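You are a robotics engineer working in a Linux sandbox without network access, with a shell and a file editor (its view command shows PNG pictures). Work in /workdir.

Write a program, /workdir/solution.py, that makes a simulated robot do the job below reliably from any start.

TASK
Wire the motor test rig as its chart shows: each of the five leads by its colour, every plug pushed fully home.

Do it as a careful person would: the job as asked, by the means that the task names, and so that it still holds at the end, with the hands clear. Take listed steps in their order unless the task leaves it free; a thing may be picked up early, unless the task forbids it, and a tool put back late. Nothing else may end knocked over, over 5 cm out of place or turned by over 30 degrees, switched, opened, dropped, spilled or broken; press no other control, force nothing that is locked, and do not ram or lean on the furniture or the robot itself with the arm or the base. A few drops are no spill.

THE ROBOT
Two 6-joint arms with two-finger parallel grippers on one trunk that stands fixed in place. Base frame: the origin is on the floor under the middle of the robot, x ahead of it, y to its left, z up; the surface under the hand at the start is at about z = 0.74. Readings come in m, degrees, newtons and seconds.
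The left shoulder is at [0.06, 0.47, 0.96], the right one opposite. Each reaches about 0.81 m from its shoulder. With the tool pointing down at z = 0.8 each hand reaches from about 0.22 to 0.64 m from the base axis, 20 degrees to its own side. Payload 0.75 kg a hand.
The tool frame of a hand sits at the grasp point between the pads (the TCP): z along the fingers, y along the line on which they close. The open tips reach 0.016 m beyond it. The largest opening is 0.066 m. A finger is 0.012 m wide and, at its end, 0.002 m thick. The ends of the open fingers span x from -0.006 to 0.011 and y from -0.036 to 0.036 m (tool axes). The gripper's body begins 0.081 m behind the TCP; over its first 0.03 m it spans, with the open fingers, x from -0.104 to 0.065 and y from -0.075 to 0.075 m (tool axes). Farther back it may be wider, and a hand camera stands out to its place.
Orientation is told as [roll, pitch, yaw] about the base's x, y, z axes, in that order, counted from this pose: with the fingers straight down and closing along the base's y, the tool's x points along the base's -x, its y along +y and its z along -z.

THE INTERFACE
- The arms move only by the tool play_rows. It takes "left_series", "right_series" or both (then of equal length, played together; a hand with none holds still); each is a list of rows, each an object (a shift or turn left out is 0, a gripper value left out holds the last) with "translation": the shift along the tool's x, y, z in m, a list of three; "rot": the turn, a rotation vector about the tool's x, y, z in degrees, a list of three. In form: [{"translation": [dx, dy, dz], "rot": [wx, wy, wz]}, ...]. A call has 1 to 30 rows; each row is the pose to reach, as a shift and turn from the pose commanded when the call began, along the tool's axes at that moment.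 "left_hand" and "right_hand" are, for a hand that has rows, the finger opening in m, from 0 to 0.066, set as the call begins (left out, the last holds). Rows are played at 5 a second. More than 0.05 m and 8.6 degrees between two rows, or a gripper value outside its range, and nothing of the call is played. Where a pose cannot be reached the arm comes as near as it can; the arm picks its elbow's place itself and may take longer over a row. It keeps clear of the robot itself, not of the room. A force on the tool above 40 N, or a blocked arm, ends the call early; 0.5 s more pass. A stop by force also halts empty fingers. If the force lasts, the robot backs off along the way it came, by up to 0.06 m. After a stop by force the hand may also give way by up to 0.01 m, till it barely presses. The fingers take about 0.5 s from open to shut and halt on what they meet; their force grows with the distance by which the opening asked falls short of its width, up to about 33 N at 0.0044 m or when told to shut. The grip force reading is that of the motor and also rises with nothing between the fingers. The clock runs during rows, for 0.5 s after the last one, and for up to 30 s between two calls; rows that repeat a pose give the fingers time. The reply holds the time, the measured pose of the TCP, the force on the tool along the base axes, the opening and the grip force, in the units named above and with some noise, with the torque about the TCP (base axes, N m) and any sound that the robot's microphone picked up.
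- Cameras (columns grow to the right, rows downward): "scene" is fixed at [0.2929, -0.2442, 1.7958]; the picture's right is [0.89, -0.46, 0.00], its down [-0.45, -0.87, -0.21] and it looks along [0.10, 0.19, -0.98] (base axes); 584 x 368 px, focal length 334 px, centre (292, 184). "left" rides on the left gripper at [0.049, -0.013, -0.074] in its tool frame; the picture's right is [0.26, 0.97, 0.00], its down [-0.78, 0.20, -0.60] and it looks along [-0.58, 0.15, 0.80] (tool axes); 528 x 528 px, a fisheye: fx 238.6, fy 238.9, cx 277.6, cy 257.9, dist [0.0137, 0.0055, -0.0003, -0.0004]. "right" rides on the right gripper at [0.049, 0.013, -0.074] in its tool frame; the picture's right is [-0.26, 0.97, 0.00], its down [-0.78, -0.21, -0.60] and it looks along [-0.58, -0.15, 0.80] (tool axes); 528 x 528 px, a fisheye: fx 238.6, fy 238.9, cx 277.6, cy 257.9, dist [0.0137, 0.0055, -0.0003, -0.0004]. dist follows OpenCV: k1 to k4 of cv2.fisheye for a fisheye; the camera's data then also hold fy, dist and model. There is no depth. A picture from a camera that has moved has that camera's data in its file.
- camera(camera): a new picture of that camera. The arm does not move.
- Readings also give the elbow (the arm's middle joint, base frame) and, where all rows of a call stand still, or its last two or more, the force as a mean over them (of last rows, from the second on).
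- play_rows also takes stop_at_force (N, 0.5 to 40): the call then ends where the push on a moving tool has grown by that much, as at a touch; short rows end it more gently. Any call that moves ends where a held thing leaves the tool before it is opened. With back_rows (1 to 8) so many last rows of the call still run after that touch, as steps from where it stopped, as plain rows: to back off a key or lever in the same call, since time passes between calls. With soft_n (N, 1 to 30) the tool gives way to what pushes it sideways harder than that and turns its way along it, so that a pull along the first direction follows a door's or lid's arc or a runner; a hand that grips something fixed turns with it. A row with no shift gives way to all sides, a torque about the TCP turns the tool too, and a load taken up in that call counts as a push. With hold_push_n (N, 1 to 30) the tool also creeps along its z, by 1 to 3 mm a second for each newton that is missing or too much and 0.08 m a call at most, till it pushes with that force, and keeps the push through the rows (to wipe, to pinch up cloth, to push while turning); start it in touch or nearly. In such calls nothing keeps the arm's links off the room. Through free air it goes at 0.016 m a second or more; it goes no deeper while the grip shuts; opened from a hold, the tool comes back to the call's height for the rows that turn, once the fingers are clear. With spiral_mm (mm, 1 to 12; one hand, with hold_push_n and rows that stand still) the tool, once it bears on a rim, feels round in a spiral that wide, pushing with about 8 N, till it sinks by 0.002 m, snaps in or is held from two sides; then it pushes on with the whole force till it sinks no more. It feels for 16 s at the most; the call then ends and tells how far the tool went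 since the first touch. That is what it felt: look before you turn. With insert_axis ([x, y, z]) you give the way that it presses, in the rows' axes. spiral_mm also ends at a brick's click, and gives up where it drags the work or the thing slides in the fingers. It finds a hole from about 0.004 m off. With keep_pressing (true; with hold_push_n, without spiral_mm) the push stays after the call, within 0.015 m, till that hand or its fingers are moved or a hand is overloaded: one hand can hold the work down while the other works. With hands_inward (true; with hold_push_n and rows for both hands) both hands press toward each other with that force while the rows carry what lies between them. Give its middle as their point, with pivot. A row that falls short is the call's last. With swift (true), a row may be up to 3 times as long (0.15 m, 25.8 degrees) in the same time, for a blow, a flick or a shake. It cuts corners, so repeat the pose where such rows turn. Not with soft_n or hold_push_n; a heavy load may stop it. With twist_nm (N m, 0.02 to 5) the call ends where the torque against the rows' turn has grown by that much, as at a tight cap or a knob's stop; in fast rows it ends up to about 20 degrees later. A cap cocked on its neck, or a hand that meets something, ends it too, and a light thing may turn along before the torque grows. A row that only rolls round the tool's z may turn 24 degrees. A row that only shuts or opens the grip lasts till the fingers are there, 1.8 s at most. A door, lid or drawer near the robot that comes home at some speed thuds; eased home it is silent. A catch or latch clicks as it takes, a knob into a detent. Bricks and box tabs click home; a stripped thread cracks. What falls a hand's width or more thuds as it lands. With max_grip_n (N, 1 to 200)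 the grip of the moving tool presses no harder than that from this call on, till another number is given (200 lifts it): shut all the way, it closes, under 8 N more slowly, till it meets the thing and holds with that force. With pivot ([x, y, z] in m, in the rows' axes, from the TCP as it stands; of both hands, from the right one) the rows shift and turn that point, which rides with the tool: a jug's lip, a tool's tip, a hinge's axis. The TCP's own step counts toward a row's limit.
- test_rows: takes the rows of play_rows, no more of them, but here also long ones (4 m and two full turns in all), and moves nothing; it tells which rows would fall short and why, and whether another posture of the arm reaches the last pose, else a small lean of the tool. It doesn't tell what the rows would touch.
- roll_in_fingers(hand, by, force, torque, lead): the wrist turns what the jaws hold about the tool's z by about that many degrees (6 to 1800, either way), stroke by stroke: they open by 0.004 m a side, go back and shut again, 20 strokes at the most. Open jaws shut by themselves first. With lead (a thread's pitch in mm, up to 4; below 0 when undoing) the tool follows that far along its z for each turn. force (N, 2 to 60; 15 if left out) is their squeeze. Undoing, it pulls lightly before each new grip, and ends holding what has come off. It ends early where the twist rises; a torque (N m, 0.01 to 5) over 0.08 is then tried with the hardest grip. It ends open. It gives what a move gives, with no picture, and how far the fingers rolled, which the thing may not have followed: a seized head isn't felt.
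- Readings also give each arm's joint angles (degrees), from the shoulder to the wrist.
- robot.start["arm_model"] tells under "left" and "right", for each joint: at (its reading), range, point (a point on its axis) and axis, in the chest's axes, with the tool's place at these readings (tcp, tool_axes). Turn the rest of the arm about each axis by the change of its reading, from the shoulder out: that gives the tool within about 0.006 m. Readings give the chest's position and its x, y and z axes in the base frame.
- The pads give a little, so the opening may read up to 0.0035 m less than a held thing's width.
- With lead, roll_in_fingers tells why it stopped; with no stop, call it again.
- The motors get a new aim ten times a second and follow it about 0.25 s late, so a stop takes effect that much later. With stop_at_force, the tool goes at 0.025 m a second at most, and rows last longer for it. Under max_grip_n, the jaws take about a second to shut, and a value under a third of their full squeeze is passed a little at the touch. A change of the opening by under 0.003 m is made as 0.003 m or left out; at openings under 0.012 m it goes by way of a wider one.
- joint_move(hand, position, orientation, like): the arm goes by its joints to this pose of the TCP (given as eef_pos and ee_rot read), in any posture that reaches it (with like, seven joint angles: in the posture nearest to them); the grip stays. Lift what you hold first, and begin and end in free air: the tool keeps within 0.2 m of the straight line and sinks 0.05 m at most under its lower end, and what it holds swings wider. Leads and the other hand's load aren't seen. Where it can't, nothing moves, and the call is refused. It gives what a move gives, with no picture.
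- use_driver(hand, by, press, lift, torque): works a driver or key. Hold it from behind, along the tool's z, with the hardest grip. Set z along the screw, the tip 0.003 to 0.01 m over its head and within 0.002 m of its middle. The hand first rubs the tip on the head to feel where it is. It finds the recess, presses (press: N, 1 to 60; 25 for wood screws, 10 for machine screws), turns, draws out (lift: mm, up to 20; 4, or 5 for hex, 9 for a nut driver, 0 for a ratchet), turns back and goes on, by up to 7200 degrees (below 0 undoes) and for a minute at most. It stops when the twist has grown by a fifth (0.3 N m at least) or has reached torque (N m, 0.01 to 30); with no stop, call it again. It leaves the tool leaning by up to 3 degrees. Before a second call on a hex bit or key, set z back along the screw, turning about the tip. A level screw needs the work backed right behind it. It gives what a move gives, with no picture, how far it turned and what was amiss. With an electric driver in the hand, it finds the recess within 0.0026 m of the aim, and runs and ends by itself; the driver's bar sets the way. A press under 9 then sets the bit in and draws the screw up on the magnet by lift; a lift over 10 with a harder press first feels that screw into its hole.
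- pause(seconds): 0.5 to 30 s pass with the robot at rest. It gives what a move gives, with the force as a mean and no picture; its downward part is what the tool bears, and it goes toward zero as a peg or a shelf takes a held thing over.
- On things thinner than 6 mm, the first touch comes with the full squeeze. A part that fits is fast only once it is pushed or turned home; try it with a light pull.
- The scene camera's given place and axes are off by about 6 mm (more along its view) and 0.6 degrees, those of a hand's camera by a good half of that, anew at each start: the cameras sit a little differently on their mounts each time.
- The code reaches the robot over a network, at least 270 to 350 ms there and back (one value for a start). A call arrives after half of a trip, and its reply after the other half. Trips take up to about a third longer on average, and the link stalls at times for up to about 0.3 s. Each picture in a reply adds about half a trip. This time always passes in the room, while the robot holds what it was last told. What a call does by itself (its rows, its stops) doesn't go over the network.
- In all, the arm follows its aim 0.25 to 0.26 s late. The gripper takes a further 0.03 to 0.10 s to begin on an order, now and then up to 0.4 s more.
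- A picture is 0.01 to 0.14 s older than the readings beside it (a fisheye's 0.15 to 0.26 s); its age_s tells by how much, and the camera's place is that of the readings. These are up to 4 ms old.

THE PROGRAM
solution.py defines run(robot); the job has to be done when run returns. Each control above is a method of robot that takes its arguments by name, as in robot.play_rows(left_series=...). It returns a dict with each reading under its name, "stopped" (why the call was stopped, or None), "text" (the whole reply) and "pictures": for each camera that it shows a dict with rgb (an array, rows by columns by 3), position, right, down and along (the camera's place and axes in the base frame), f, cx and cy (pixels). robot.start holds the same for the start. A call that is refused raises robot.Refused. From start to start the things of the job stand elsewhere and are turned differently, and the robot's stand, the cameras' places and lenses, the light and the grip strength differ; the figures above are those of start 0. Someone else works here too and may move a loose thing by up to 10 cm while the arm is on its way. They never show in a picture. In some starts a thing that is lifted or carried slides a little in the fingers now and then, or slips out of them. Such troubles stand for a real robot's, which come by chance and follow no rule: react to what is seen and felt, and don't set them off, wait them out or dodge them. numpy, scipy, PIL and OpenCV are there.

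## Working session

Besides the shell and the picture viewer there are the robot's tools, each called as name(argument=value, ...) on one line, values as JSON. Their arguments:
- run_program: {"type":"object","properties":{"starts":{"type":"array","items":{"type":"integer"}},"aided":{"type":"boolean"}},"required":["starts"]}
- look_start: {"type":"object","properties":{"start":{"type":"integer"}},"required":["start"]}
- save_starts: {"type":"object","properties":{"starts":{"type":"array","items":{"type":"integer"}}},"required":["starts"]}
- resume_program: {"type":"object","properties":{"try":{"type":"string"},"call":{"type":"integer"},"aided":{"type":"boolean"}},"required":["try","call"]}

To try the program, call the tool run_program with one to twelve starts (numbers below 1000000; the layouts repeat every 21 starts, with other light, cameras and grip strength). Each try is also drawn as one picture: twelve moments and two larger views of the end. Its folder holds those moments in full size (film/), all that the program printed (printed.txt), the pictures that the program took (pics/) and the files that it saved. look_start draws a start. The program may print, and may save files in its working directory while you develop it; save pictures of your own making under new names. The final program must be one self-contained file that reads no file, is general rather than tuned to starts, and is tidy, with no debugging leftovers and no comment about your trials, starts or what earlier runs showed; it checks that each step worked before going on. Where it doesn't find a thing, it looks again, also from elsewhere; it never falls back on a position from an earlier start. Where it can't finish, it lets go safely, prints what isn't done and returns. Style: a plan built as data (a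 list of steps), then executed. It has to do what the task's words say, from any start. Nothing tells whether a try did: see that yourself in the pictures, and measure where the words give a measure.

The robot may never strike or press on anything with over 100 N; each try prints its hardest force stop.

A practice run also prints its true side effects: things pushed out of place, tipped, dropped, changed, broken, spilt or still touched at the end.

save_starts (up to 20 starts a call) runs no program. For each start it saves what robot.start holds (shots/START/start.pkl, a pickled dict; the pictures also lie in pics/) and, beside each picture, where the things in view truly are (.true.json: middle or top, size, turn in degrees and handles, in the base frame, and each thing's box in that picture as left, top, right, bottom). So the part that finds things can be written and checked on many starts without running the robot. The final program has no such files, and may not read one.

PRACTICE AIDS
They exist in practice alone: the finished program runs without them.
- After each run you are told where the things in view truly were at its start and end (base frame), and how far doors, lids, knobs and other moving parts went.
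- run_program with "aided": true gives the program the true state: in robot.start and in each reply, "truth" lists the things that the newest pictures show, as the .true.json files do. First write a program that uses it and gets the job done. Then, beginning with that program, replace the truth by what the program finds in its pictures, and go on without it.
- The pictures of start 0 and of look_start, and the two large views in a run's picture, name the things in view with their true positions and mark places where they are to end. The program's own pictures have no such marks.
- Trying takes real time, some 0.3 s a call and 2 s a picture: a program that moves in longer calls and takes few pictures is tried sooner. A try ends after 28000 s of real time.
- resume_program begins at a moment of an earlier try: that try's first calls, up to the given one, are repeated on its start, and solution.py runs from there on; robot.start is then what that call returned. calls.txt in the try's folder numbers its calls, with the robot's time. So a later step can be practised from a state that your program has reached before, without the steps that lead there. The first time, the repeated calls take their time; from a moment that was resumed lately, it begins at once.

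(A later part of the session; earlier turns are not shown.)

```bash
cd /workdir/dev && cat parts/40_arm* parts/37_leads* logger.py
```

```text
# ---------------------------------------------------------------- moving an arm

class Setback(Exception):
    """A step didn't work out this time."""


class Halted(Setback):
    """A move was refused, or ended before its last row."""


# Corners of the gripper in the tool frame, and the rig's tiers, the chart and a shelf as boxes in the rig's frame.
GRIPPER = np.array([[x, side * y, z] for side in (1, -1) for x, y, z in (
    (-0.104, 0.028, -0.081), (-0.104, 0.028, -0.14), (-0.06, 0.028, -0.081), (-0.035, 0.075, -0.081),
    (0.045, 0.075, -0.081), (0.068, 0.03, -0.068), (0.085, 0.03, -0.11), (0.022, 0.045, -0.035),
    (-0.005, 0.025, -0.03), (-0.008, 0.04, -0.06))])
OBSTACLES = np.array([[[-1, -1, -1], [1, 1, 0]], [[0, -0.335, 0], [1, 0.335, 0.078]], [[0.045, -0.335, 0], [1, 0.335, 0.14]],
                      [[0.15, -1, 0], [1, 1, 1]], [[-0.02, -1, 0.3], [1, -0.2, 1]]])
TRAVEL_HEIGHT = 0.1
WAIST_TORQUE = 7.0  # N m; under more the soft waist trails so far that the arm counts as blocked


def clearance(tool):
    points = tool.apply(GRIPPER)[:, None]
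    return np.maximum(OBSTACLES[:, 0] - points, points - OBSTACLES[:, 1]).max(2).min()


class Arm:
    """One arm, moved by true tool poses in the rig's frame, with its sag and friction made up for."""

    def __init__(self, robot, hand, calibration):
        self.robot, self.hand, self.calibration = robot, hand, calibration
        self.load = None  # the plug in the fingers, with its pose in the tool frame
        self.snapped = False
        self.aim_high = 0.0  # by how much this hand's pins have found the holes above where it aimed
        self.note(robot.start)
        self.given_mount = read_pose(robot.start, hand).inverse() @ View(robot.start["pictures"][hand]).pose
        self.mount = self.given_mount
        self.lag_error = np.zeros((2, 6))
        self.command, self.in_step = self.q, False

    def note(self, reply):
        self.q = inverse(self.hand, read_pose(reply, self.hand))
        self.opening = reply[self.hand + "_opening"]
        self.snapped |= "snap" in reply["text"]

    def call(self, control, **arguments):
        try:
            reply = control(**arguments)
        except self.robot.Refused as refusal:
            raise Halted(f"refused: {refusal}") from refusal
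        self.note(reply)
        if reply["stopped"]:
            self.command, self.in_step = self.q - self.lags(self.q).mean(0), False
            raise Halted(reply["stopped"])

    @property
    def pose(self):
        return self.calibration.pose(self.hand, self.q)

    def joints(self, pose):
        return self.calibration.joints(self.hand, pose)

    def lags(self, q):
        """By how much each joint rests beyond its command after turning up (row 0) or down (row 1)."""
        shoulder = 0.2 + 0.26 * gravity_load(self.hand, q)[1]
        usual = [[-0.12, 0.25, -0.05, -0.2, -0.22, -0.2], [0.2, shoulder, 0.8, 0.35, 0.32, 0.2]]
        return np.radians(usual) + self.lag_error

    def jump(self, pose):
        """Go by the robot's own joint move, after which the commanded pose is known exactly."""
        q = self.joints(pose)
        command = q - self.lags(q).mean(0)
        aim = forward(self.hand, command)
        angles = Rotation.from_matrix(aim.R @ DOWN).as_euler("xyz", degrees=True)
        self.call(self.robot.joint_move, hand=self.hand, position=aim.p.tolist(), orientation=angles.tolist(),
                  like=np.insert(np.degrees(command), 2, 0).tolist())
        self.command, self.in_step = command, True

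    def play(self, commands, opening=None):
        """Play joint commands as rows; long steps between them are split."""
        series, last = [], self.command
        for command in commands:
            step = forward(self.hand, last).step_to(forward(self.hand, command))
            parts = 1 + int(max(np.linalg.norm(step[:3]) / 0.043, np.linalg.norm(step[3:]) / 0.13))
            series += list(np.linspace(last, command, parts + 1)[1:])
            last = command
        fingers = {} if opening is None else {self.hand + "_hand": opening}
        for first in range(0, len(series), 30):
            here, batch = forward(self.hand, self.command).inverse(), series[first:first + 30]
            steps = [here @ forward(self.hand, command) for command in batch]
            rows = [{"translation": s.p.tolist(), "rot": np.degrees(turn_of(s.R)).tolist()} for s in steps]
            self.call(self.robot.play_rows, **{self.hand + "_series": rows}, **fingers)
            self.command = batch[-1]

    def follow(self, path, opening=None):
        """Lead the joints through these readings."""
        start, lag, last, commands = self.q, self.q - self.command, self.q, []
        heading = np.zeros(6)
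        for q in path:
            moving = np.abs(q - last) > np.radians(0.03)
            heading, last = np.where(moving, np.sign(q - last), heading), np.where(moving, q, last)
            up, down = self.lags(q)
            commands.append(q - np.where(heading > 0, up, np.where(heading < 0, down, lag)))
        self.play(commands + commands[-1:], opening)
        return start, heading

    def strain(self, pose):
        """How awkward a pose is for this arm: 0 is easy, infinity out of reach or too near something."""
        if clearance(pose) < 0.004:
            return np.inf
        q = self.joints(pose)
        span, bend = np.linalg.norm(wrist_of(self.hand, q)), np.degrees(q[4])
        if span > 0.587 or bend < 11 or not within_range(q):
            return np.inf
        return (max(span - 0.55, 0) / 0.025) ** 2 + (max(24 - bend, 0) / 9) ** 2

    def line(self, start, goal, stride):
        step = start.step_to(goal)
        count = 1 + int(max(np.linalg.norm(step[:3]) / stride, np.linalg.norm(step[3:]) / (5 * stride)))
        return [self.joints(start.nudged(step * k / count)) for k in range(1, count + 1)]

    def transit(self, start, goal):
        """The wrist goes straight and turns joint by joint; the path arches if the hand would dip."""
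        first, last = self.joints(start), self.joints(goal)
        count = 2 + int(max(np.linalg.norm(goal.p - start.p) / 0.028, np.abs(last - first).max() / 0.11))
        eased = (1 - np.cos(np.linspace(0, np.pi, count + 1)[1:])) / 2
        near, far = wrist_of(self.hand, first), wrist_of(self.hand, last)
        room, height = min(0.02, clearance(start), clearance(goal)), min(start.p[2], goal.p[2], TRAVEL_HEIGHT)
        for arch in (0, 0.015, 0.03, 0.05, 0.08):
            bulge = np.array([-0.7 * arch, 0, arch])
            path = [np.r_[reach_for(self.hand, near + t * (far - near) + np.sin(np.pi * t) * bulge),
                          (first + t * (last - first))[3:]] for t in eased]
            poses = [self.calibration.pose(self.hand, q) for q in path]
            if all(clearance(pose) > room - 0.002 and pose.p[2] > height - 0.008 for pose in poses):
                break
        return path

    def travel(self, pose, opening=None):
        """Go up, across over the plugs and leads, and down to a pose."""
        if not self.in_step:
            self.glide(self.pose.shifted([0, 0, max(TRAVEL_HEIGHT + 0.02 - self.pose.p[2], 0)]), stride=0.02)
            self.jump(self.pose.shifted([-0.01, 0, 0.01]))
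        here = self.pose
        start, goal = (end.shifted([0, 0, max(TRAVEL_HEIGHT - end.p[2], 0)]) for end in (here, pose))
        self.follow(self.line(here, start, 0.02) + self.transit(start, goal) + self.line(goal, pose, 0.012), opening)

    def glide(self, *poses, stride=0.008, opening=None):
        """Go through these poses on straight lines."""
        return self.follow([q for ends in zip((self.pose,) + poses, poses) for q in self.line(*ends, stride)], opening)

    def settle(self, pose):
        """Glide to a pose in free air, and learn how the joints lag."""
        start, heading = self.glide(pose, stride=0.004)
        surprise = (self.q - self.command - self.lags(self.q)).clip(-0.006, 0.006)
        moved = (self.q - start) * heading > np.radians(0.15)
        self.lag_error += 0.5 * surprise * np.array([moved & (heading > 0), moved & (heading < 0)])
        self.lag_error = self.lag_error.clip(-0.02, 0.02)

    def press(self, pose, point, force, rows=3):
        """Aim at a pose with the joints wound up so that a point of the tool pushes along +x with this force.

        What the waist can't bear is pushed along the arm instead, and so partly sideways.
        """
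        q = self.joints(pose)
        tool, push = forward(self.hand, q), self.calibration.base().R.T @ [force, 0, 0]
        lever = tool.apply(point) - shoulder_of(self.hand)
        torque = np.cross(lever, push)[2]
        push[1] += (np.clip(torque, -WAIST_TORQUE, WAIST_TORQUE) - torque) / lever[0]
        wrench = np.r_[push, np.cross(tool.R @ point, push)]
        up, down = self.lags(q)
        lag = np.where(self.joints(pose.shifted([0.002, 0, 0])) > q, up, down) if force else (up + down) / 2
        command = q - lag + jacobian(self.hand, q).T @ wrench / STIFFNESS
        self.play([*np.linspace(self.command, command, rows + 1)[1:], command])

    def grip(self, opening):
        self.play([self.command] * 3, opening)

    def photograph(self):
        """A picture, and the joint readings at which it was taken."""
        view = View(self.robot.camera(camera=self.hand)["pictures"][self.hand])
        self.q = inverse(self.hand, view.pose @ self.given_mount.inverse())
        return view, self.q

    def look(self):
        """Take a picture, calibrate on the rig if it shows, and return the photo in the rig's frame."""
        view, q = self.photograph()
        self.sight(view, q)
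        return Photo(view.at(self.pose @ self.mount), finger_mask(view.at(self.mount), self.opening))

    def sight(self, view, q):
        tool = self.calibration.modelled(self.hand, q)
        located = locate_by_rig(view.at(tool @ self.mount), tool, self.calibration.doubt(self.hand, q))
        if located:
            self.calibration.learn(self.hand, q, *located)
        return located is not None



# ---------------------------------------------------------------- seeing the leads

LEAD_LENGTH, LEAD_RADIUS, LEAD_STEP = 0.41, 0.0022, 0.008
FLEXES = np.mgrid[-1:2, -1:2, -1:2].reshape(3, -1).T * np.array([0.13, 0.3, 0.6])[:, None, None]


def showing(photos, images, points):
    """What each photo's image holds at these points; NaN where they are out of its sight."""
    values = []
    for photo, image in zip(photos, images):
        pixels = photo.view.project(points.reshape(-1, points.shape[-2], 3))
        in_sight = photo.view.covers(pixels) & (sample(photo.fingers, pixels) < 0.5)
        values.append(np.where(in_sight, sample(image, pixels), np.nan).reshape(points.shape[:-1]))
    return np.array(values)


def trace_lead(photos, colour, plug, length):
    """Follow a lead from a plug's tail through space by a beam search: its points, and how surely each is seen."""
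    def evidence(photo):
        own = cv2.GaussianBlur(photo.share[colour], (0, 0), 1.5)
        return np.maximum(np.log(own + 0.08) + 1, -0.4 - 1.1 * photo.bare)

    images, flexes = [evidence(photo) for photo in photos], FLEXES.reshape(-1, 3)
    paths = plug.apply([TAIL_END, 0, 0]) + np.mgrid[-1:2, -1:2, -1:2].reshape(3, -1, 1).transpose(1, 2, 0) * 0.003
    ways, totals = np.tile(-plug.R[:, 0], (len(paths), 1)), np.zeros(len(paths))
    for _ in range(int(length / LEAD_STEP)):
        points = paths[:, -1:] + LEAD_STEP * unit(ways[:, None] + flexes)
        points[..., 2] = np.maximum(points[..., 2], LEAD_RADIUS)
        turned = unit(points - paths[:, -1:])
        seen = np.nansum(showing(photos, images, points), 0) / len(photos) ** 0.5
        scores = (totals[:, None] + seen - 4 * ((turned - ways[:, None]) ** 2).sum(2)).ravel()
        order = np.argsort(-scores)[:4000]
        cells = np.c_[points.reshape(-1, 3) / 0.0015, turned.reshape(-1, 3) / 0.25][order].round()
        kept = order[np.sort(np.unique(cells, axis=0, return_index=True)[1])[:300]]
        paths = np.hstack([paths[kept // len(flexes)], points.reshape(-1, 1, 3)[kept]])
        ways, totals = turned.reshape(-1, 3)[kept], scores[kept]
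    own = showing(photos, [photo.share[colour] for photo in photos], paths[0])
    return paths[0], np.sum(own > 0.5, 0) / np.maximum(np.isfinite(own).sum(0), 3)


def taken_by_others(photos, colour, points):
    """Which points lie in a lead of another colour, as every photo that has them in sight agrees."""
    images = [cv2.dilate(photo.leads - photo.share[colour], np.ones((3, 3))) for photo in photos]
    return ~np.any(showing(photos, images, points) < 0.4, 0)


def caught_lead(view, colour, plug, opening):
    """Whether another coloured lead shows in front of the fingertips or the plug that they hold (tool frame)."""
    photo, near = Photo(view, np.zeros(view.rgb.shape[:2], np.float32)), np.zeros(view.rgb.shape[:2], np.uint8)
    blade = finger_blade(0.035) + [0, opening / 2, 0]
    for part in (blade, blade * [1, -1, 1], plug.apply(PLUG_BODY)):
        cv2.fillConvexPoly(near, cv2.convexHull(view.project(part).round().astype(np.int32)), 1)
    others = sum(photo.share[c] for c in CHART if c not in (colour, "black")) * (photo.level.max(2) > 0.45)
    return np.sum(cv2.erode(near, np.ones((7, 7))) * cv2.erode(others, np.ones((3, 3))))


# ---- development logger
import pickle as _pk, time as _time, sys as _sys, traceback as _tb
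_L = open('log.txt', 'w'); _S = dict(n=0, truth=None, clock=0, job=None, looks=[], pic=None, last=None); _CAP = 560
np.set_printoptions(precision=1, suppress=True, linewidth=200)
def _log(*a): print(f"{_S['n']:3d} {_S['clock']:5.0f}", *a, file=_L, flush=True)
def _pp(P): return f"{P.p*1000} y{np.degrees(heading(P)):.0f} p{np.degrees(np.arcsin(P.R[2,0])):.1f} r{np.degrees(np.arcsin(P.R[2,1])):.0f}"
class _Cap(Exception): pass
class _Spy:
    def __init__(s, r): s.r = r; s.start = r.start; s.Refused = r.Refused
    def __getattr__(s, k):
        def f(**kw):
            if _S['n'] >= _CAP: raise _Cap()
            r = getattr(s.r, k)(**kw); _S['n'] += 1; _S['clock'] = r.get('clock', _S['clock']); _S['last'] = r
            if 'truth' in r: _S['truth'] = r['truth']
            ex = [l for l in r['text'].split('\n') if not l.startswith(('left', 'right', 'chest', 'clock', 'head', 'taken', 'stops so'))]
            if ex: _log('      !!', ex)
            return r
        return f
def _wrap(owner, name, after, before=None):
    old = owner[name] if isinstance(owner, dict) else getattr(owner, name)
    def new(*a, **k):
        if before: before(*a, **k)
        r = old(*a, **k)
        if after: after(r, *a, **k)
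        return r
    if isinstance(owner, dict): owner[name] = new
    else: setattr(owner, name, new)
def _err(arm, pose):
    e = pose.step_to(arm.pose); F = np.array(_S['last'].get(arm.hand + '_mean force', _S['last'][arm.hand + '_contact_force']))
    return f"err {e[:3]*1000} {np.degrees(e[3:])} dq {' '.join('%.2f' % v for v in np.degrees(arm.q-arm.command))} F {F}"
def _looked(ph, arm):
    v = ph.view
    _S['looks'].append(dict(n=_S['n'], hand=arm.hand, pic={k: x for k, x in v.picture.items() if k != 'rgb'}, jpg=cv2.imencode('.png', v.rgb)[1], p=v.pose.p, R=v.pose.R, tp=arm.pose.p, tR=arm.pose.R, q=arm.q,
                            truth=_S['truth'], rig=arm.calibration.values[:4] + Calibration.RIG_GUESS, opening=arm.opening))
    t = [t for t in _S['truth'] or [] if 'plug' in t['name']]
    if t:
        t = min(t, key=lambda t: np.linalg.norm(arm.calibration.base().apply(t['centre']) - arm.pose.p))
        _log('      true', t['name'][:6], arm.calibration.base().apply(t['centre']) * 1000, t['centre'], t['yaw'] - 90, t['tilt'])
_wrap(Arm, 'look', _looked)
def _sight_before(arm, v, q): _S['before'] = arm.calibration.pose(arm.hand, q)
def _sight_after(r, arm, v, q):
    e = _S['before'].step_to(arm.calibration.pose(arm.hand, q)); _log('    sight', arm.hand, r, e[:3] * 1000, np.degrees(e[3:]))
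_wrap(Arm, 'sight', _sight_after, _sight_before)
_wrap(Arm, 'travel', lambda r, a, p, *x, **k: _log('  travel', a.hand, p.p * 1000, _err(a, p)))
_wrap(Arm, 'jump', lambda r, a, p, *x, **k: _log('  jump', a.hand, p.p * 1000, _err(a, p)))
_wrap(Arm, 'glide', lambda r, a, *p, **k: _log('  glide', p[-1].p * 1000, _err(a, p[-1])))
_wrap(Arm, 'press', lambda r, a, p, pt, f, **k: _log('  press', f, 'x', round(p.apply(pt)[0] * 1000, 1), 'tip', a.pose.apply(pt) * 1000, _err(a, p)))
_wrap(Arm, 'grip', lambda r, a, o, **k: _log('  grip', o, a.opening, a.pose.p * 1000))
_wrap(Job, 'look', lambda r, j, a, **k: r[1] and _log('    saw', *[f"{s.colour} {(s.pose.p*1000).round()} {np.degrees(heading(s.pose)):.0f} {s.score:.2f};" for s in r[1]]))
_wrap(Job, 'plug_in', None, lambda j, s: _log('PLUG_IN', s, j.open_sockets(s)))
_wrap(Job, 'search', None, lambda j, c, n: len(j.loose[c]) < n and _log('SEARCH', c, n))
_wrap(Job, 'lead_order', lambda r, j: _log('ORDER', *r))
_wrap(Job, 'inspect', lambda r, j, s: s not in j.confirmed and _log('UNCONFIRMED', s))
_wrap(Job, 'reseat', None, lambda j, s: _log('RESEAT', WIRING[s], s))
_wrap(Job, 'pick', lambda r, j, a, *x, **k: _log(' picked', r and _pp(Pose([0, 0, 0], DOWN) @ a.load.pose)), lambda j, a, c, p, t, **k: _log(' pick', a.hand, c, _pp(p), 'tilt', round(np.degrees(t.tilt)), 'sw', round(np.degrees(t.swivel))))
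_wrap(Job, 'pinch', lambda r, j, a, p, g: (_log('  pinch', r, _pp(p), np.array(g[2:]) * 1000), _S['looks'][-1].update(plug=(p.p, p.R))))
_wrap(Job, 'lay_down', None, lambda j, a, s: _log(' lay_down', _pp(s)))
_wrap(Job, 'probe', lambda r, j, a, s, roll, h: _log(' probe', r, h * 1000, a.hand, WIRING[s]))
_wrap(Job, 'insert', lambda r, *a: _log(' inserted'), lambda j, a, s: _log(' insert', s, 'y', SOCKET_Y[s], 'roll', np.degrees(j.best_roll(a, s, a.load.pose)[1]).round()))
_wrap(Job, 'recover', None, lambda j: _log('RECOVER', repr(_sys.exception())))
_wrap(globals(), 'fit_mount', lambda r, v, m, o: _log('mount', r and m.step_to(r) * 1000))
_wrap(globals(), 'pin_depth', lambda r, v, s: _log('    depth', s, r and round(r * 1000, 1)))
_wrap(globals(), 'entry_over', lambda r, *a: r and _log('  entry', r * 1000))
_wrap(globals(), 'plug_from_close', lambda r, ph, c, g: _log('  close', r and _pp(r), 'from', _pp(g)))
_wrap(Job, 'find_again', lambda r, *a: r[1] is None and _log('  moved'))
def _held_after(r, v, c, g, o):
    d = g.inverse() @ r[0]; _log('    held', _pp(d), 'tip', (d.apply([PIN_TIP, 0, 0]) - [PIN_TIP, 0, 0]) * 1000, round(r[1], 2), o)
    _S['looks'][-1].update(colour=c, anchor=(g.p, g.R), held=(r[0].p, r[0].R))
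_wrap(globals(), 'fit_held_plug', _held_after)
def _loaded(r, a, p, pt, f, **k):
    if f not in _PEEK: return
    sn = a.snapped; v, q = a.photograph(); t = a.pose
    loc = locate_by_rig(v.at(t @ a.mount), t, np.diag(np.r_[[0.002] * 3, [0.015] * 3] ** 2))
    if loc:
        e, d = p.step_to(loc[0]), t.step_to(loc[0]); _log('    peek', a.hand, f, sn, 'vs aim', e[:3] * 1000, np.degrees(e[3:]), 'vs read', d[:3] * 1000, np.degrees(d[3:]))
_PEEK = (8, 12, 15, 18)
_wrap(Arm, 'press', _loaded)
_run = run
def run(robot):
    t = _time.time()
    try: _run(_Spy(robot))
    except _Cap: print('CAPPED')
    finally:
        _log('real', round(_time.time() - t), 'cpu', round(_time.process_time())); _pk.dump(_S['looks'], open('looks.pkl', 'wb'))
```

```bash
cd /workdir/dev && cat parts/35_plugs*
```

```text
# ---------------------------------------------------------------- seeing the plugs

# A plug's frame: the origin in the middle of its body, x toward the pin.
BODY_END, PIN_TIP, TAIL_END, LYING_Z = 0.0133, 0.027, -0.021, 0.006
PIN_LENGTH = PIN_TIP - BODY_END

# Hues as (log red/green, log blue/green) against the mat's, and the mix of channels that shows each lead best.
HUES = {"red": (1.35, 0.08), "yellow": (0.55, -0.75), "blue": (-0.08, 0.7), "purple": (0.9, 0.9),
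        "mat": (0, 0), "grey": (0.42, 0.18), "steel": (0.2, 0.36)}
TINTS = {"red": (1, -1, 0), "yellow": (0.6, 0.4, -1), "blue": (-0.3, -0.7, 1), "purple": (0.3, -1, 0.7),
         "black": (0, -1, 0)}


def plug_body():
    """The front and back rims of the body, a square with rounded corners."""
    angles = np.arange(48) * np.pi / 24
    section = np.stack([np.cos(angles), np.sin(angles)], 1)
    section *= 0.006 / np.linalg.norm(section, 3.6, axis=1, keepdims=True)
    return np.vstack([np.c_[np.full(48, x), section] for x in (BODY_END, -BODY_END)])


PLUG_BODY = plug_body()


def finger_blade(length):
    """The corners of the left finger's end in the tool frame, with the hand shut."""
    back = np.linspace(0, length, 9)
    return np.vstack([np.c_[x, y, 0.016 - back] for x in (0.0096 + 0.21 * back, -0.0007 - 0.1 * back)
                      for y in (0 * back, 0.0016 + 0.43 * back)])


def finger_mask(view, opening):
    """The pixels that the fingers take up; the view is in the tool frame."""
    mask, blade = np.zeros(view.rgb.shape[:2], np.uint8), finger_blade(0.08)
    root = np.mgrid[-0.01:0.0281:0.019, 0.01:0.0461:0.012, -0.07:-0.0399:0.015].reshape(3, -1).T
    for side in (1, -1):
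        for part in (blade, root):
            corners = view.project((part + [0, opening / 2, 0]) * [1, side, 1])
            cv2.fillConvexPoly(mask, cv2.convexHull(corners.round().astype(np.int32)), 1)
    return cv2.dilate(mask, np.ones((5, 5))).astype(np.float32)


class Photo:
    """A view, and how much each pixel shows of each lead, of the fingers and of the bare background."""

    def __init__(self, view, fingers):
        self.view, self.fingers = view, fingers
        rgb = cv2.GaussianBlur(view.rgb.astype(np.float32), (0, 0), 0.6)
        green = (rgb[..., 1] > 1.25 * rgb[..., 0] + 3) & (rgb[..., 1] > rgb[..., 2]) & (fingers == 0)
        mat = np.median(rgb[green], 0) if green.sum() > 500 else np.float32([85, 130, 103])
        self.level = (rgb + 8) / (mat + 8)
        hue = np.log(self.level[..., ::2] / self.level[..., 1:2])
        near = {name: np.exp(-np.linalg.norm(hue - np.float32(h), axis=2) / 0.06) for name, h in HUES.items()}
        total = sum(near.values()) + 1e-30
        self.share = {name: near[name] / total * (1 - fingers) for name in CHART if name in near}
        weight = np.float32(green) + 1e-4
        around = cv2.GaussianBlur(self.level[..., 1] * weight, (0, 0), 10) / cv2.GaussianBlur(weight, (0, 0), 10)
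        darker_than = 0.66 + 0.3 * near["grey"] / total
        dark = np.clip((darker_than - self.level[..., 1] / np.maximum(around, 0.35)) / 0.16, 0, 1)
        self.share["black"] = dark * (1 - fingers - sum(self.share.values()))
        self.leads = sum(self.share.values())
        self.bare = 1 - fingers - self.leads
        self.mat = self.bare * near["mat"] / total

    def edge_image(self, colour, inside):
        """Dark where this colour is, scaled by those of some pixels that show it."""
        tint = self.level @ np.float32(TINTS[colour])
        own = np.average(sample(tint, inside[None]), weights=sample(self.share[colour], inside[None]) + 1e-3)
        span = -own if colour == "black" else own
        return np.clip(30 + 100 * (own - tint) / max(span, 0.1), 0, None)

    def unobscured(self, colour, outline):
        """Which points of an outline have neither a finger nor a lead of another colour at them."""
        others = self.fingers + sum(self.share[c] for c in CHART if c not in (colour, "black"))
        across = np.array([-0.001, 0, 0.001])[:, None, None] * unit(outline.lighter)
        return sample(others, self.view.project(outline.points + across)).max(0) < 0.5


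def plug_outline(view, plug):
    """The body's silhouette in the plug's frame, without the part that the tail hides."""
    eye, pixels = plug.inverse().apply(view.pose.p), view.project(plug.apply(PLUG_BODY))
    hull = cv2.convexHull(pixels.astype(np.float32), returnPoints=False)[:, 0]
    starts, along = PLUG_BODY[hull], PLUG_BODY[np.roll(hull, -1)] - PLUG_BODY[hull]
    counts = np.maximum(np.linalg.norm(pixels[np.roll(hull, -1)] - pixels[hull], axis=1) // 1.5, 1).astype(int)
    fractions = np.concatenate([(np.arange(count) + 0.5) / count for count in counts])
    along = np.repeat(along, counts, 0)
    points = np.repeat(starts, counts, 0) + fractions[:, None] * along
    outward = np.cross(along, points - eye)
    outward *= np.sign((outward * points).sum(1))[:, None]
    tail = np.linspace([-BODY_END - 0.001, 0, 0], [TAIL_END - 0.007, 0, 0], 12)
    clear = np.linalg.norm(np.cross(tail - eye, unit(points - eye)[:, None]), axis=2).min(1) > 0.0045
    return Outline(points[clear], along[clear], outward[clear])


def fit_plug(photos, colour, guess, spread, reaches=(4, 3, 2), usable=Photo.unobscured):
    """Fit a plug to its outline in some photos: its pose and the share of the outline in sight that agrees.

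    spread tells how far it may lie from the guess, along and about its own axes. A seventh
    unknown is the fraction of a pixel by which its colour bleeds outward.
    """
    def moved(step):
        return guess @ Pose(step[:3], turn(step[3:6]))

    inside = guess.apply(np.linspace([-0.008, 0, 0.003], [0.008, 0, 0.003], 15))
    images = [photo.edge_image(colour, photo.view.project(inside)) for photo in photos]
    step, prior = np.zeros(7), np.diag(np.r_[spread, 0.15] ** -2)
    for reach in reaches:
        plug, edges, sought = moved(step), [], 0
        for photo, image in zip(photos, images):
            points, along, outward = plug_outline(photo.view, plug)
            placed = Outline(plug.apply(points), along @ plug.R.T, outward @ plug.R.T)
            found, pixels, normals = find_edges(photo.view, image, placed, reach)
            wanted = usable(photo, colour, placed)
            found, sought = found & wanted, sought + max(wanted.sum(), 0.4 * len(points))
            edges.append((photo.view, points[found], pixels[found], normals[found]))

        def misses(x):
            return x[6] + np.concatenate([((view.project(moved(x).apply(points)) - pixels) * normals).sum(1)
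                                          for view, points, pixels, normals in edges])

        step, _, left_over = robust_fit(misses, step, 0, prior, 0.25 * reach, rounds=3)
    return moved(step), np.sum(np.abs(left_over) < 0.7) / max(sought, 1)


def match_plug(photo, colour, plug, shifts=np.zeros((1, 3))):
    """How well a plug, shifted by each of shifts, fits a patch of its colour; hidden parts count for nothing."""
    points, _, outward = (column[::2] for column in plug_outline(photo.view, plug))
    inner, outer = np.vstack([points - 0.0018 * unit(outward), points * [0.8, 0.2, 0.2]]), points + 0.0025 * unit(outward)
    tail = np.linspace([-BODY_END - 0.003, 0, 0], [TAIL_END - 0.005, 0, 0], 6)
    nose = np.array([[BODY_END + x, y, -0.003] for x in (0.009, 0.012) for y in (-0.004, 0, 0.004)])

    def mean(image, places):
        return sample(image, photo.view.project(plug.apply(places) + shifts[:, None])).mean(1)

    own = photo.share[colour]
    fill = own - 1.3 * photo.bare
    score = 0.75 * mean(fill, inner) + 0.25 * mean(fill, tail) - 0.7 * mean(own, outer) - 0.4 * mean(own, nose)
    return score - np.maximum(0.65 - mean(photo.mat, outer), 0) * 1.5 if colour == "black" else score


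def lying(x, y, yaw, z=LYING_Z):
    return Pose([x, y, z], about_z(yaw))


def heading(plug):
    return np.arctan2(plug.R[1, 0], plug.R[0, 0])


MAT_CELL = 0.002
MAT = np.stack(np.meshgrid(np.arange(-0.37, -0.004, MAT_CELL), np.arange(-0.56, 0.56, MAT_CELL), [LYING_Z],
                           indexing="ij"), -1)[:, :, 0]
LYING_SPREAD = (0.004, 0.004, 0.0005, 0.05, 0.02, 0.15)
PROPPED_SPREAD = (0.008, 0.008, 0.008, 0.1, 0.15, 0.15)
CLOSE_SPREAD = (0.004, 0.004, 0.002, 0.1, 0.08, 0.1)
HELD_SPREAD = (0.0012, 0.0004, 0.001, 0.005, 0.09, 0.005)
SEATED_SPREAD = (0.003, 0.0008, 0.0006, 0.2, 0.02, 0.02)
SHIFTS = np.mgrid[-0.006:0.0061:0.002, -0.006:0.0061:0.002, 0:1].reshape(3, -1).T
Sighting = namedtuple("Sighting", "colour pose score")


def mat_cell(plug):
    return tuple(np.clip((plug.p[:2] - MAT[0, 0, :2]) / MAT_CELL, 0, np.array(MAT.shape[:2]) - 1).astype(int))


def disc(diameter):
    size = int(round(diameter / MAT_CELL)) | 1
    return cv2.getStructuringElement(cv2.MORPH_ELLIPSE, (size, size))


def bar(yaw):
    """A filter the size of a plug's body, on the mat's cells."""
    along, across = np.tensordot(about_z(-yaw)[:2, :2], np.mgrid[-6:7, -6:7] * MAT_CELL, 1)
    inside = np.float32((np.abs(along) < 0.012) & (np.abs(across) < 0.005))
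    return inside / inside.sum()


def mat_in_sight(view):
    """The pixels of the mat's cells, and which of these are in the picture and not seen too aslant."""
    pixels, offset = view.project(MAT), MAT - view.pose.p
    return pixels, view.covers(pixels) & (np.hypot(offset[..., 0], offset[..., 1]) < -1.9 * offset[..., 2])


def find_plugs(photo):
    """The loose plugs in a photo."""
    pixels, usable = mat_in_sight(photo.view)
    bare, sightings = sample(photo.bare, pixels), []
    for colour in CHART:
        own = sample(photo.share[colour], pixels)
        fill = (own - 1.3 * bare) * usable
        score = np.max([cv2.filter2D(fill, -1, bar(yaw)) for yaw in np.radians(np.arange(0, 180, 15))], 0)
        score = cv2.GaussianBlur(score, (0, 0), 1) - cv2.blur(own, (21, 21))
        peaks = (score == cv2.dilate(score, disc(0.02))) & (score > 0.15)
        for x, y, _ in MAT[peaks][np.argsort(-score[peaks])[:8]]:
            sighting = plug_near(photo, colour, x, y)
            if sighting.score > 0.4 and not any(s.colour == colour and same_place(s.pose, sighting.pose) for s in sightings):
                sightings.append(sighting)
    return sightings


def same_place(plug, other):
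    return np.linalg.norm(plug.p - other.p) < 0.015


def best_match(photo, colour, plug, yaws, shifts):
    """The best of a plug's poses when it is turned and shifted: (match, pose)."""
    plugs = [Pose(plug.p, about_z(yaw) @ plug.R) for yaw in np.radians(yaws)]
    scores = np.array([match_plug(photo, colour, turned, shifts) for turned in plugs])
    i, j = np.unravel_index(scores.argmax(), scores.shape)
    return scores[i, j], plugs[i].shifted(shifts[j])


def examine(photo, colour, guess, spread):
    """The plug that shows near a guess, scored by its patch of colour and by its outline."""
    guess = best_match(photo, colour, guess, (-10, -5, 0, 5, 10), SHIFTS * 0.7)[1]
    plug, agreement = fit_plug([photo], colour, guess, spread)
    return Sighting(colour, plug, max(match_plug(photo, colour, plug)[0], 0) ** 0.5 * agreement)


def plug_near(photo, colour, x, y):
    """The likeliest plug at a spot of the mat, or above it on the line of sight, propped up by leads."""
    match, guess = best_match(photo, colour, lying(x, y, 0), range(0, 360, 15), SHIFTS)
    if match < 0.15:
        return Sighting(colour, guess, 0)
    best, eye = None, photo.view.pose.p
    for rise in (0, 0.009, 0.023, 0.04):
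        raised = guess.shifted((eye - guess.p) * rise / (eye - guess.p)[2])
        start = best_match(photo, colour, raised, (-12, 0, 12, 168, 180, 192), SHIFTS * 1.3)[1]
        sighting = examine(photo, colour, start, PROPPED_SPREAD if rise else LYING_SPREAD)
        if not rise or (sighting.score > best.score + 0.15 and sighting.pose.p[2] > LYING_Z + 0.003):
            best = sighting
        if best.score > 0.6:
            break
    return best


def plug_from_close(photos, colour, guess):
    """A plug's pose from a photo above it and a close one, which together tell its height; None if they don't fit."""
    plug, agreement = fit_plug(photos, colour, guess, CLOSE_SPREAD)
    if plug.p[2] < LYING_Z + 0.0025 or agreement < 0.3:
        sight_line = plug.p - photos[-1].view.pose.p
        x, y, _ = plug.p + sight_line * (LYING_Z - plug.p[2]) / sight_line[2]
        flat = examine(photos[-1], colour, lying(x, y, heading(plug)), LYING_SPREAD)
        if flat.score > 0.3:
            return flat.pose
    return plug if agreement > 0.3 else None


def fit_held_plug(photo, colour, guess, opening):
    """Fit a plug between the fingers; the photo and the poses are in the tool frame."""
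    def clear_of_fingers(photo, colour, outline):
        depths = np.arange(-0.02, 0.03 if colour == "black" else 0.0001, 0.001)
        probes = outline.points[:, None] + unit(outline.points - photo.view.pose.p)[:, None] * depths[:, None]
        x, y, back = probes[..., 0], np.abs(probes[..., 1]), 0.016 - probes[..., 2]
        return ~np.any((back > -0.0007) & (x < 0.0103 + 0.21 * back) & (x > -0.0014 - 0.1 * back) & (y > opening / 2), 1)

    return fit_plug([photo], colour, guess, HELD_SPREAD, (7, 5, 3, 2, 2), clear_of_fingers)


def plug_at(socket, depth, roll=0.0):
    """A plug in line with a socket, its pin this deep inside."""
    return Pose([SOCKET_X - PIN_TIP + depth, SOCKET_Y[socket], HOLE_Z], about_x(roll))


def is_loose(view, sighting):
    """False for what would lie inside the rig, or in line with one of the lead's sockets."""
    ray = unit(sighting.pose.p - view.pose.p)
    misses = [np.cross(plug_at(socket, 0.011).p - view.pose.p, ray) for socket in SOCKETS_OF[sighting.colour]]
    return sighting.pose.p[0] < -0.005 and np.linalg.norm(misses, axis=1).min() > 0.012


def pin_depth(photo, socket):
    """How deep a plug of the chart's colour sits in a socket: 0 if the bare plate shows instead, None if unclear."""
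    places = plug_at(socket, PIN_LENGTH).apply([[[x, y, 0] for x in (-0.012, -0.009, -0.006) for y in (-out, out)]
                                                for out in (0.002, 0.012)])
    own, beside = sample(plate_image(photo.view), photo.view.project(places))
    if np.median(own) > 0.8 * beside.max() and np.mean(sample(photo.bare, photo.view.project(places))) > 0.7:
        return 0
    fits = [fit_plug([photo], WIRING[socket], plug_at(socket, depth), SEATED_SPREAD) for depth in (PIN_LENGTH, 0.009, 0.004)]
    plug, agreement = max(fits, key=lambda fit: fit[1] + 30 * fit[0].p[0])
    return plug.p[0] + PIN_TIP - SOCKET_X if agreement > 0.35 else None
```

```bash
cd /workdir/dev && cat parts/20_kin* parts/30_cal*
```

```text
# ---------------------------------------------------------------- the arms' kinematics

DOWN = np.diag([-1.0, 1.0, -1.0])
UPPER_ARM, FOREARM, HAND_LENGTH = np.array([0.0595, 0, 0.3]), 0.3, 0.1997
STIFFNESS = np.array([60, 190, 200, 34, 90, 6.0])
JOINT_RANGE = np.radians([[-170, 170], [-100, 67], [5, 172], [-165, 165], [0, 122], [-168, 168]])


def tool_axes(yaw, tilt, roll=0.0):
    """Fingers leaning forward by tilt, rolled about the forward line, which heads along yaw (radians)."""
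    return about_z(yaw) @ about_x(roll) @ about_y(-tilt) @ DOWN


def shoulder_of(hand):
    return np.array([0.06, 0.47 * SIDE[hand], 0.96])


def linkage(hand, q):
    """The tool's pose in the base frame, and a point on each joint's axis and its direction."""
    sign, shoulder = -SIDE[hand], shoulder_of(hand)
    waist = about_z(sign * q[0])
    elbow = shoulder + waist @ about_y(q[1]) @ UPPER_ARM
    forearm = waist @ about_y(q[1] + q[2]) @ about_z(sign * q[3])
    wrist = elbow + FOREARM * forearm[:, 2]
    R = forearm @ about_y(q[4]) @ about_z(sign * q[5])
    points = np.array([shoulder, shoulder, elbow, wrist, wrist, wrist])
    axes = np.array([[0, 0, sign], waist[:, 1], waist[:, 1], sign * forearm[:, 2], forearm[:, 1], sign * R[:, 2]])
    return Pose(wrist + HAND_LENGTH * R[:, 2], R), points, axes


def forward(hand, q):
    return linkage(hand, q)[0]


def jacobian(hand, q):
    pose, points, axes = linkage(hand, q)
    return np.vstack([np.cross(axes, pose.p - points).T, axes.T])


def gravity_load(hand, q):
    """Roughly the torque (N m) that the arm's weight puts on each joint."""
    pose, points, axes = linkage(hand, q)
    weights = (((points[1] + points[2]) / 2, 7.8, 2), ((points[2] + points[3]) / 2, 6.9, 3),
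               (pose.apply([-0.01, 0, -0.11]), 7.8, 6))
    load = np.zeros(6)
    for centre, weight, joints in weights:
        lever = centre - points[:joints]
        load[:joints] += weight * (axes[:joints, 1] * lever[:, 0] - axes[:joints, 0] * lever[:, 1])
    return load


def wrist_of(hand, q):
    """The wrist's centre, from the shoulder."""
    return linkage(hand, q)[1][3] - shoulder_of(hand)


def reach_for(hand, wrist):
    """The first three joint angles that put the wrist there, elbow up; stretched if it is too far."""
    upper = np.linalg.norm(UPPER_ARM)
    span = np.clip(np.linalg.norm(wrist), 0.05, upper + FOREARM - 1e-6)
    azimuth, lean = np.arctan2(wrist[1], wrist[0]), np.arctan2(np.hypot(wrist[0], wrist[1]), wrist[2])
    first = lean - np.arccos((upper ** 2 + span ** 2 - FOREARM ** 2) / (2 * upper * span))
    first -= np.arctan2(UPPER_ARM[0], UPPER_ARM[2])
    second = lean + np.arccos((FOREARM ** 2 + span ** 2 - upper ** 2) / (2 * FOREARM * span))
    return np.array([-SIDE[hand] * azimuth, first, second - first])


def inverse(hand, pose):
    """Joint angles for a tool pose in the base frame."""
    sign, arm = -SIDE[hand], reach_for(hand, pose.p - HAND_LENGTH * pose.R[:, 2] - shoulder_of(hand))
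    M = (about_z(sign * arm[0]) @ about_y(arm[1] + arm[2])).T @ pose.R
    return np.r_[arm, sign * np.arctan2(M[1, 2], M[0, 2]), np.arccos(np.clip(M[2, 2], -1, 1)),
                 sign * np.arctan2(M[2, 1], -M[2, 0])]


def within_range(q):
    return bool(np.all((q > JOINT_RANGE[:, 0]) & (q < JOINT_RANGE[:, 1])))


def read_pose(reply, hand):
    angles = Rotation.from_euler("xyz", reply[hand + "_ee_rot"], degrees=True)
    return Pose(reply[hand + "_eef_pos"], angles.as_matrix() @ DOWN)


# ---------------------------------------------------------------- seeing the rig and the fingers

RADIAL = np.array([about_x(k * np.pi / 10)[:, 1] for k in range(20)])


def rig_outline():
    """The rims of the sockets and the borders of the framed face plates."""
    parts = [([SOCKET_X, y, SOCKET_Z] + SOCKET_RADIUS * RADIAL, RADIAL) for y in SOCKET_Y]
    for left, right in FRAMED_PLATES:
        for z, up in zip(PLATE_Z, (1, -1)):
            parts.append((np.linspace([0, left - 0.006, z], [0, right + 0.006, z], 24), np.tile([0, 0, up], (24, 1))))
        for y, inward in ((left, -1), (right, 1)):
            parts.append((np.linspace([0, y, 0.01], [0, y, 0.064], 9), np.tile([0, inward, 0], (9, 1))))
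    points, lighter = (np.vstack(column).astype(float) for column in zip(*parts))
    return Outline(points, np.cross(lighter, [1, 0, 0]), lighter)


RIG_OUTLINE = rig_outline()


def plate_image(view):
    """Light where the grey plates are; sockets of any colour, frames and the mat are darker."""
    return gaussian_filter(view.rgb.min(2).astype(np.float32), 0.6)


def find_discs(view, depth):
    """Dark discs on the upright plane x = depth: their (y, z) on it and their pixels."""
    cell = 0.0015
    z, y = np.meshgrid(SOCKET_Z + np.arange(0.09, -0.09, -cell), np.arange(0.55, -0.55, -cell), indexing="ij")
    pixels = view.project(np.stack([np.full_like(z, depth), y, z], -1))
    image = np.log(sample(plate_image(view), pixels) + 8)

    def mean_over(mask):
        return cv2.filter2D(image, -1, (mask / mask.sum()).astype(np.float32))

    score = np.zeros_like(image)
    for radius in (0.0088, 0.0107, 0.013):
        half = int(1.45 * radius / cell) + 1
        dy, dx = np.mgrid[-half:half + 1, -half:half + 1]
        distance, angle = np.hypot(dx, dy) * cell / radius, np.arctan2(dy, dx)
        disc, ring = (distance > 0.3) & (distance < 0.85), (distance > 1.1) & (distance < 1.45)
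        whole = mean_over(disc)
        sectors = [np.cos(angle - k * np.pi / 4) > 0.92 for k in range(8)]
        steps = [mean_over(ring & s) - np.maximum(mean_over(disc & s), whole) for s in sectors]
        score = np.maximum(score, np.min(steps, 0))
    score = cv2.GaussianBlur(score, (0, 0), 1)
    peaks = (score == cv2.dilate(score, np.ones((13, 13)))) & (score > 0.2)
    return np.stack([y[peaks], z[peaks]], 1), pixels[peaks]


def match_sockets(view, depth, window):
    """Ways to lay the row's pattern over the discs: a score and {socket: pixel} for each."""
    places, pixels = find_discs(view, depth)
    rgb = cv2.blur(view.rgb, (5, 5)).astype(float)[pixels[:, 1].astype(int), pixels[:, 0].astype(int)]
    red = rgb[:, 0] > 1.5 * rgb[:, 1] + 5
    rows = []
    for a, b in np.argwhere(places[:, None, 0] - places[None, :, 0] > 0.03):
        span = places[b] - places[a]
        if abs(span[1]) > 0.15 * abs(span[0]) + 0.002:
            continue
        scale = span[0] / (SOCKET_Y[None] - SOCKET_Y[:, None] + 1e-9)
        for i, j in np.argwhere((scale > 0.82) & (scale < 1.22) & (abs(places[a, 0] - SOCKET_Y) < window)[:, None]):
            row = places[a] + span * ((SOCKET_Y - SOCKET_Y[i]) / (SOCKET_Y[j] - SOCKET_Y[i]))[:, None]
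            gaps = np.linalg.norm(row[:, None] - places[None], axis=2)
            nearest, fit = gaps.argmin(1), np.clip(1 - (gaps.min(1) / 0.008) ** 2, 0, 1)
            score = fit @ np.where(red[nearest], np.where(np.arange(13) == RED_SOCKET, 3, -2), 1)
            rows.append((score, {k: pixels[nearest[k]] for k in np.flatnonzero(fit)}))
    return rows


def distinct_rows(rows):
    """The best few rows, without those that mostly repeat a better one."""
    kept = []
    for score, row in sorted(rows, key=lambda row: -row[0])[:200]:
        repeats = (np.mean([k in other and np.linalg.norm(row[k] - other[k]) < 6 for k in row]) for other in kept)
        if score > 2.3 and max(repeats, default=0) < 0.7:
            kept.append(row)
    return kept[:10]


def shows_red_socket(view):
    pixels = view.project([SOCKET_X, SOCKET_Y[RED_SOCKET], SOCKET_Z] + 0.7 * SOCKET_RADIUS * RADIAL)
    red, green, _ = sample(view.rgb, pixels[None])[0].T.astype(float)
    return np.mean(red > 1.4 * green + 5) > 0.4


def locate_by_rig(view, tool, covariance):
    """Refine a hand's pose from its picture of the rig: the pose and the picture's information, or None."""
    mount, prior, image = tool.inverse() @ view.pose, np.linalg.inv(covariance), plate_image(view)
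    doubt = np.sqrt(np.trace(covariance[:3, :3]))

    def moved(step):
        return view.at(tool.nudged(step) @ mount)

    def by_sockets(row):
        centres, step = np.array([[SOCKET_X, SOCKET_Y[k], SOCKET_Z] for k in row]), np.zeros(6)
        for scale in (30, 6, 1.5):
            step = robust_fit(lambda x: (moved(x).project(centres) - list(row.values())).ravel(), step, 0, prior, scale)[0]
        return step

    def by_edges(step, reaches):
        """How many edge points agree in the end, less those that don't, then the step and its information."""
        def misses(x):
            return ((moved(x).project(RIG_OUTLINE.points[found]) - pixels[found]) * normals[found]).sum(1)

        for reach in reaches:
            found, pixels, normals = find_edges(moved(step), image, RIG_OUTLINE, reach)
            step, information, left_over = robust_fit(misses, step, 0, prior, 0.2 * reach)
        support = np.sum(np.where(np.abs(left_over) < 0.7, 1, -1))
        return support, robust_fit(misses, step, step, 0.02 * prior, 0.4, rounds=3)[0], information

    if doubt > 0.004:
        depths = (-0.04, 0, 0.04) if doubt > 0.03 else (0,)
        rows = distinct_rows([row for depth in depths for row in match_sockets(view, depth, 0.02 + 3 * doubt)])
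        fits = sorted((by_edges(by_sockets(row), (4, 4, 3, 2, 2)) for row in rows), key=lambda fit: -fit[0])
    else:
        fits = [by_edges(np.zeros(6), (3, 2, 2))]
    if not fits or fits[0][0] < 20:
        return None
    support, step, information = fits[0]
    rivalled = any(other[0] > 0.8 * support and np.linalg.norm(other[1][:3] - step[:3]) > 0.01 for other in fits[1:])
    if rivalled or (doubt > 0.05 and not shows_red_socket(moved(step))):
        return None
    return tool.nudged(step), 0.4 * information


# The edges round a fingertip in the tool frame: start, end, the way out of the finger, points to try.
FINGER_EDGES = (((0.0096, 0.0016, 0.016), (0.0158, 0.0145, -0.014), (1, 0.5, 0), 16),
                ((0.0096, 0, 0.016), (-0.0007, 0, 0.016), (0, -1, 0.3), 6),
                ((-0.0007, 0, 0.016), (-0.0036, 0, -0.014), (-0.3, -1, 0), 16))


def finger_outline(opening):
    parts = []
    for mirror in np.array([[1, -1, 1], [1, 1, 1]]):
        for start, end, lighter, count in FINGER_EDGES:
            along = np.subtract(end, start)
            points = start + along * np.linspace(0.15, 0.85, count)[:, None] + [0, opening / 2, 0]
            parts.append([v * mirror for v in (points, np.tile(along, (count, 1)), np.tile(lighter, (count, 1)))])
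    return Outline(*(np.vstack(column).astype(float) for column in zip(*parts)))


def fit_mount(views, mount, opening):
    """Where the camera truly sits on its hand, from the outline of the open fingers; None if unclear."""
    image = gaussian_filter(np.max([v.rgb[..., 1] for v in views], 0).astype(np.float32), 0.6)
    flattened = np.maximum(image, 0.3 * np.median(image[100:250, 150:400]))
    outline, prior = finger_outline(opening), np.diag(np.r_[[0.005] * 3, [0.003] * 3] ** -2.0)

    def moved(step):
        return views[0].at(mount.nudged(step))

    def contrast(step, width=0.0014):
        light, dark = (moved(step).project(outline.points + s * width * unit(outline.lighter)) for s in (1, -1))
        return np.log(sample(flattened, light[None]) / sample(flattened, dark[None])).clip(-0.4, 0.4).mean()

    def refined(step):
        for reach in (6, 4, 2):
            found, pixels, normals = find_edges(moved(step), image, outline, reach)
            step = robust_fit(lambda x: ((moved(x).project(outline.points) - pixels) * normals).sum(1)[found],
                              step, 0, prior, 0.2 * reach)[0]
        return step

    grid = np.mgrid[-0.012:0.0121:0.002, -0.012:0.0121:0.002, -0.015:0.0151:0.003].reshape(3, -1).T
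    likely = sorted((np.r_[mount.R @ shift, 0, 0, 0] for shift in grid), key=contrast)[-8:]
    best = max(map(refined, likely), key=contrast)
    return mount.nudged(best) if contrast(best) > 0.32 else None


class Calibration:
    """Turns joint readings into true tool poses in the rig's frame, and learns from each sight of the rig.

    Unknowns: the rig's place and heading; for each arm its joint offsets, the joints' give under
    the arm's weight, and a small shift and turn of the tool.
    """
    RIG_GUESS = np.array([0.53, 0.0, 0.74, 0.0])
    SPREAD = np.r_[0.04, 0.08, 0.004, 0.02,
                   np.tile(np.r_[0.012, 0.015, 0.02, 0.035, 0.035, 0.035, 0, 0.0015, 0.002, 0.012, 0.006, 0.004,
                                 [0.0025] * 3, [0.008] * 3], 2)] + 1e-9
    USUAL_LOAD = np.array([0, 5.5, 2.9, 0, 0, 0])
    UNMODELLED = np.diag(np.r_[[0.0006] * 3, [0.003] * 3] ** 2)

    def __init__(self):
        self.values = np.zeros(len(self.SPREAD))
        self.covariance = np.diag(self.SPREAD ** 2)
        self.sightings = []
        self.local = dict.fromkeys(HANDS)

    @staticmethod
    def block(hand):
        return slice(4, 22) if hand == "left" else slice(22, 40)

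    def base(self):
        """The robot's base frame, as seen from the rig."""
        place = self.RIG_GUESS + self.values[:4]
        return Pose(place[:3], about_z(place[3])).inverse()

    def modelled(self, hand, q):
        own, load = self.values[self.block(hand)], gravity_load(hand, q) - self.USUAL_LOAD
        return self.base() @ forward(hand, q + own[:6] + own[6:12] * load) @ Pose(own[12:15], turn(own[15:18]))

    def sensitivity(self, hand, q):
        pose, both = self.modelled(hand, q), np.kron(np.eye(2), self.base().R)
        joints = both @ jacobian(hand, q)
        result = np.zeros((6, len(self.values)))
        result[:3, :3] = -self.base().R
        result[:, 3] = -np.r_[-pose.p[1], pose.p[0], 0, 0, 0, 1]
        result[:, self.block(hand)] = np.hstack([joints, joints * (gravity_load(hand, q) - self.USUAL_LOAD),
                                                 np.kron(np.eye(2), pose.R)])
        return result

    def pose(self, hand, q):
        pose = self.modelled(hand, q)
        if self.local[hand] is None:
            return pose
        seen_at, correction = self.local[hand]
        return pose.nudged(correction * np.exp(-np.sum((q - seen_at) ** 2) / 0.5))

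    def joints(self, hand, pose):
        """The readings at which the tool truly stands at this pose."""
        aim = pose
        for _ in range(3):
            q = inverse(hand, self.base().inverse() @ aim)
            aim = aim.nudged(self.pose(hand, q).step_to(pose).clip(-0.1, 0.1))
        return inverse(hand, self.base().inverse() @ aim)

    def doubt(self, hand, q):
        sensitivity = self.sensitivity(hand, q)
        return sensitivity @ self.covariance @ sensitivity.T + 2 * self.UNMODELLED

    def learn(self, hand, q, pose, information):
        weight = np.linalg.solve(np.eye(6) + information @ self.UNMODELLED, information)
        self.sightings.append((hand, q, pose, weight))
        for _ in range(3 if len(self.sightings) < 8 else 1):
            total, pull = np.diag(self.SPREAD ** -2.0), -self.values / self.SPREAD ** 2
            for seen_hand, seen_q, seen_pose, seen_weight in self.sightings:
                miss = self.modelled(seen_hand, seen_q).step_to(seen_pose)
                sensitivity = self.sensitivity(seen_hand, seen_q)
                trust = 1 if seen_pose is pose else 1 / (1 + miss @ seen_weight @ miss / 30)
                total = total + trust * sensitivity.T @ seen_weight @ sensitivity
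                pull = pull + trust * sensitivity.T @ seen_weight @ miss
            self.covariance = np.linalg.inv(total)
            self.values = self.values + self.covariance @ pull
        self.local[hand] = q, self.UNMODELLED @ weight @ self.modelled(hand, q).step_to(pose)
```

```bash
cd /workdir && ls; ls tries 2>/dev/null | tail -20; cat dev/brief.sh; cat dev/ed.py; grep -n '!!' */012_start16/log.txt | cut -c1-200 | head -30
```

```text
dev
pics
runs
shots
solution.py
start0
v
#!/bin/bash
# brief log
grep -E "PLUG_IN|ORDER|UNCONF|entry|moved|close None|pinch| pick |probe|RECOVER|SEARCH|RESEAT|lay_down|!!|held|insert |mount" /workdir/runs/$1/log.txt | sed -E 's/^ *([0-9]+) +[0-9]+ +/\1 /; s/ +/ /g; s/ p-?[0-9.]+ r-?[0-9]+ tilt/ t/; s/\[.heard: snap.\]/SNAP/; s/ (left|right) (red|black|yellow|blue|purple)$//' | sed -E "s, \[-2\. 26\. 1\.5\],,; s, y-?0 p(-?[0-9.]+) r-?0 tip, p\1,; s,^([0-9]+) held \[[^]]*\],held,; s,^[0-9]+ (probe|pinch|moved|entry|!! SNAP),\1,; s, sw 0,,; s, y -?[0-9.]+ roll, r," | cut -c1-110 | awk '/PLUG_IN|RECOVER/{printf "\n%s",$0;next}{printf " | %s",$0}'; echo
class F:
    def __init__(s,name):
        import glob; s.f=name if name.endswith('.py') else glob.glob(f'/workdir/dev/parts/{name}*')[0]; s.s=open(s.f).read()
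    def rep(s,a,b,n=1):
        assert s.s.count(a)==n,(a,s.s.count(a)); s.s=s.s.replace(a,b); return s
    def between(s,a,b,new):
        assert s.s.count(a)==1,(a,s.s.count(a)); i=s.s.index(a); j=s.s.index(b,i); s.s=s.s[:i]+new+s.s[j:]; return s
    def __enter__(s): return s
    def __exit__(s,t,*a):
        if t is None: open(s.f,'w').write(s.s)
63: 40    90       !! ['heard: snap']
106: 62   134       !! ['heard: snap']
144: 84   181       !! ['heard: snap']
204:123   249       !! ['heard: snap']
264:162   318       !! ['heard: snap']
373:215   426       !! ['stopped in row 8 (left hand): the force on the tool passed its limit at 40 N (the readings are from after the stop); the commanded pose is now the measured one']
506:292   576       !! ['heard: snap']
544:315   622       !! ['heard: snap']
582:338   663       !! ['heard: snap']
619:360   706       !! ['heard: snap']
663:384   757       !! ['heard: snap']
```

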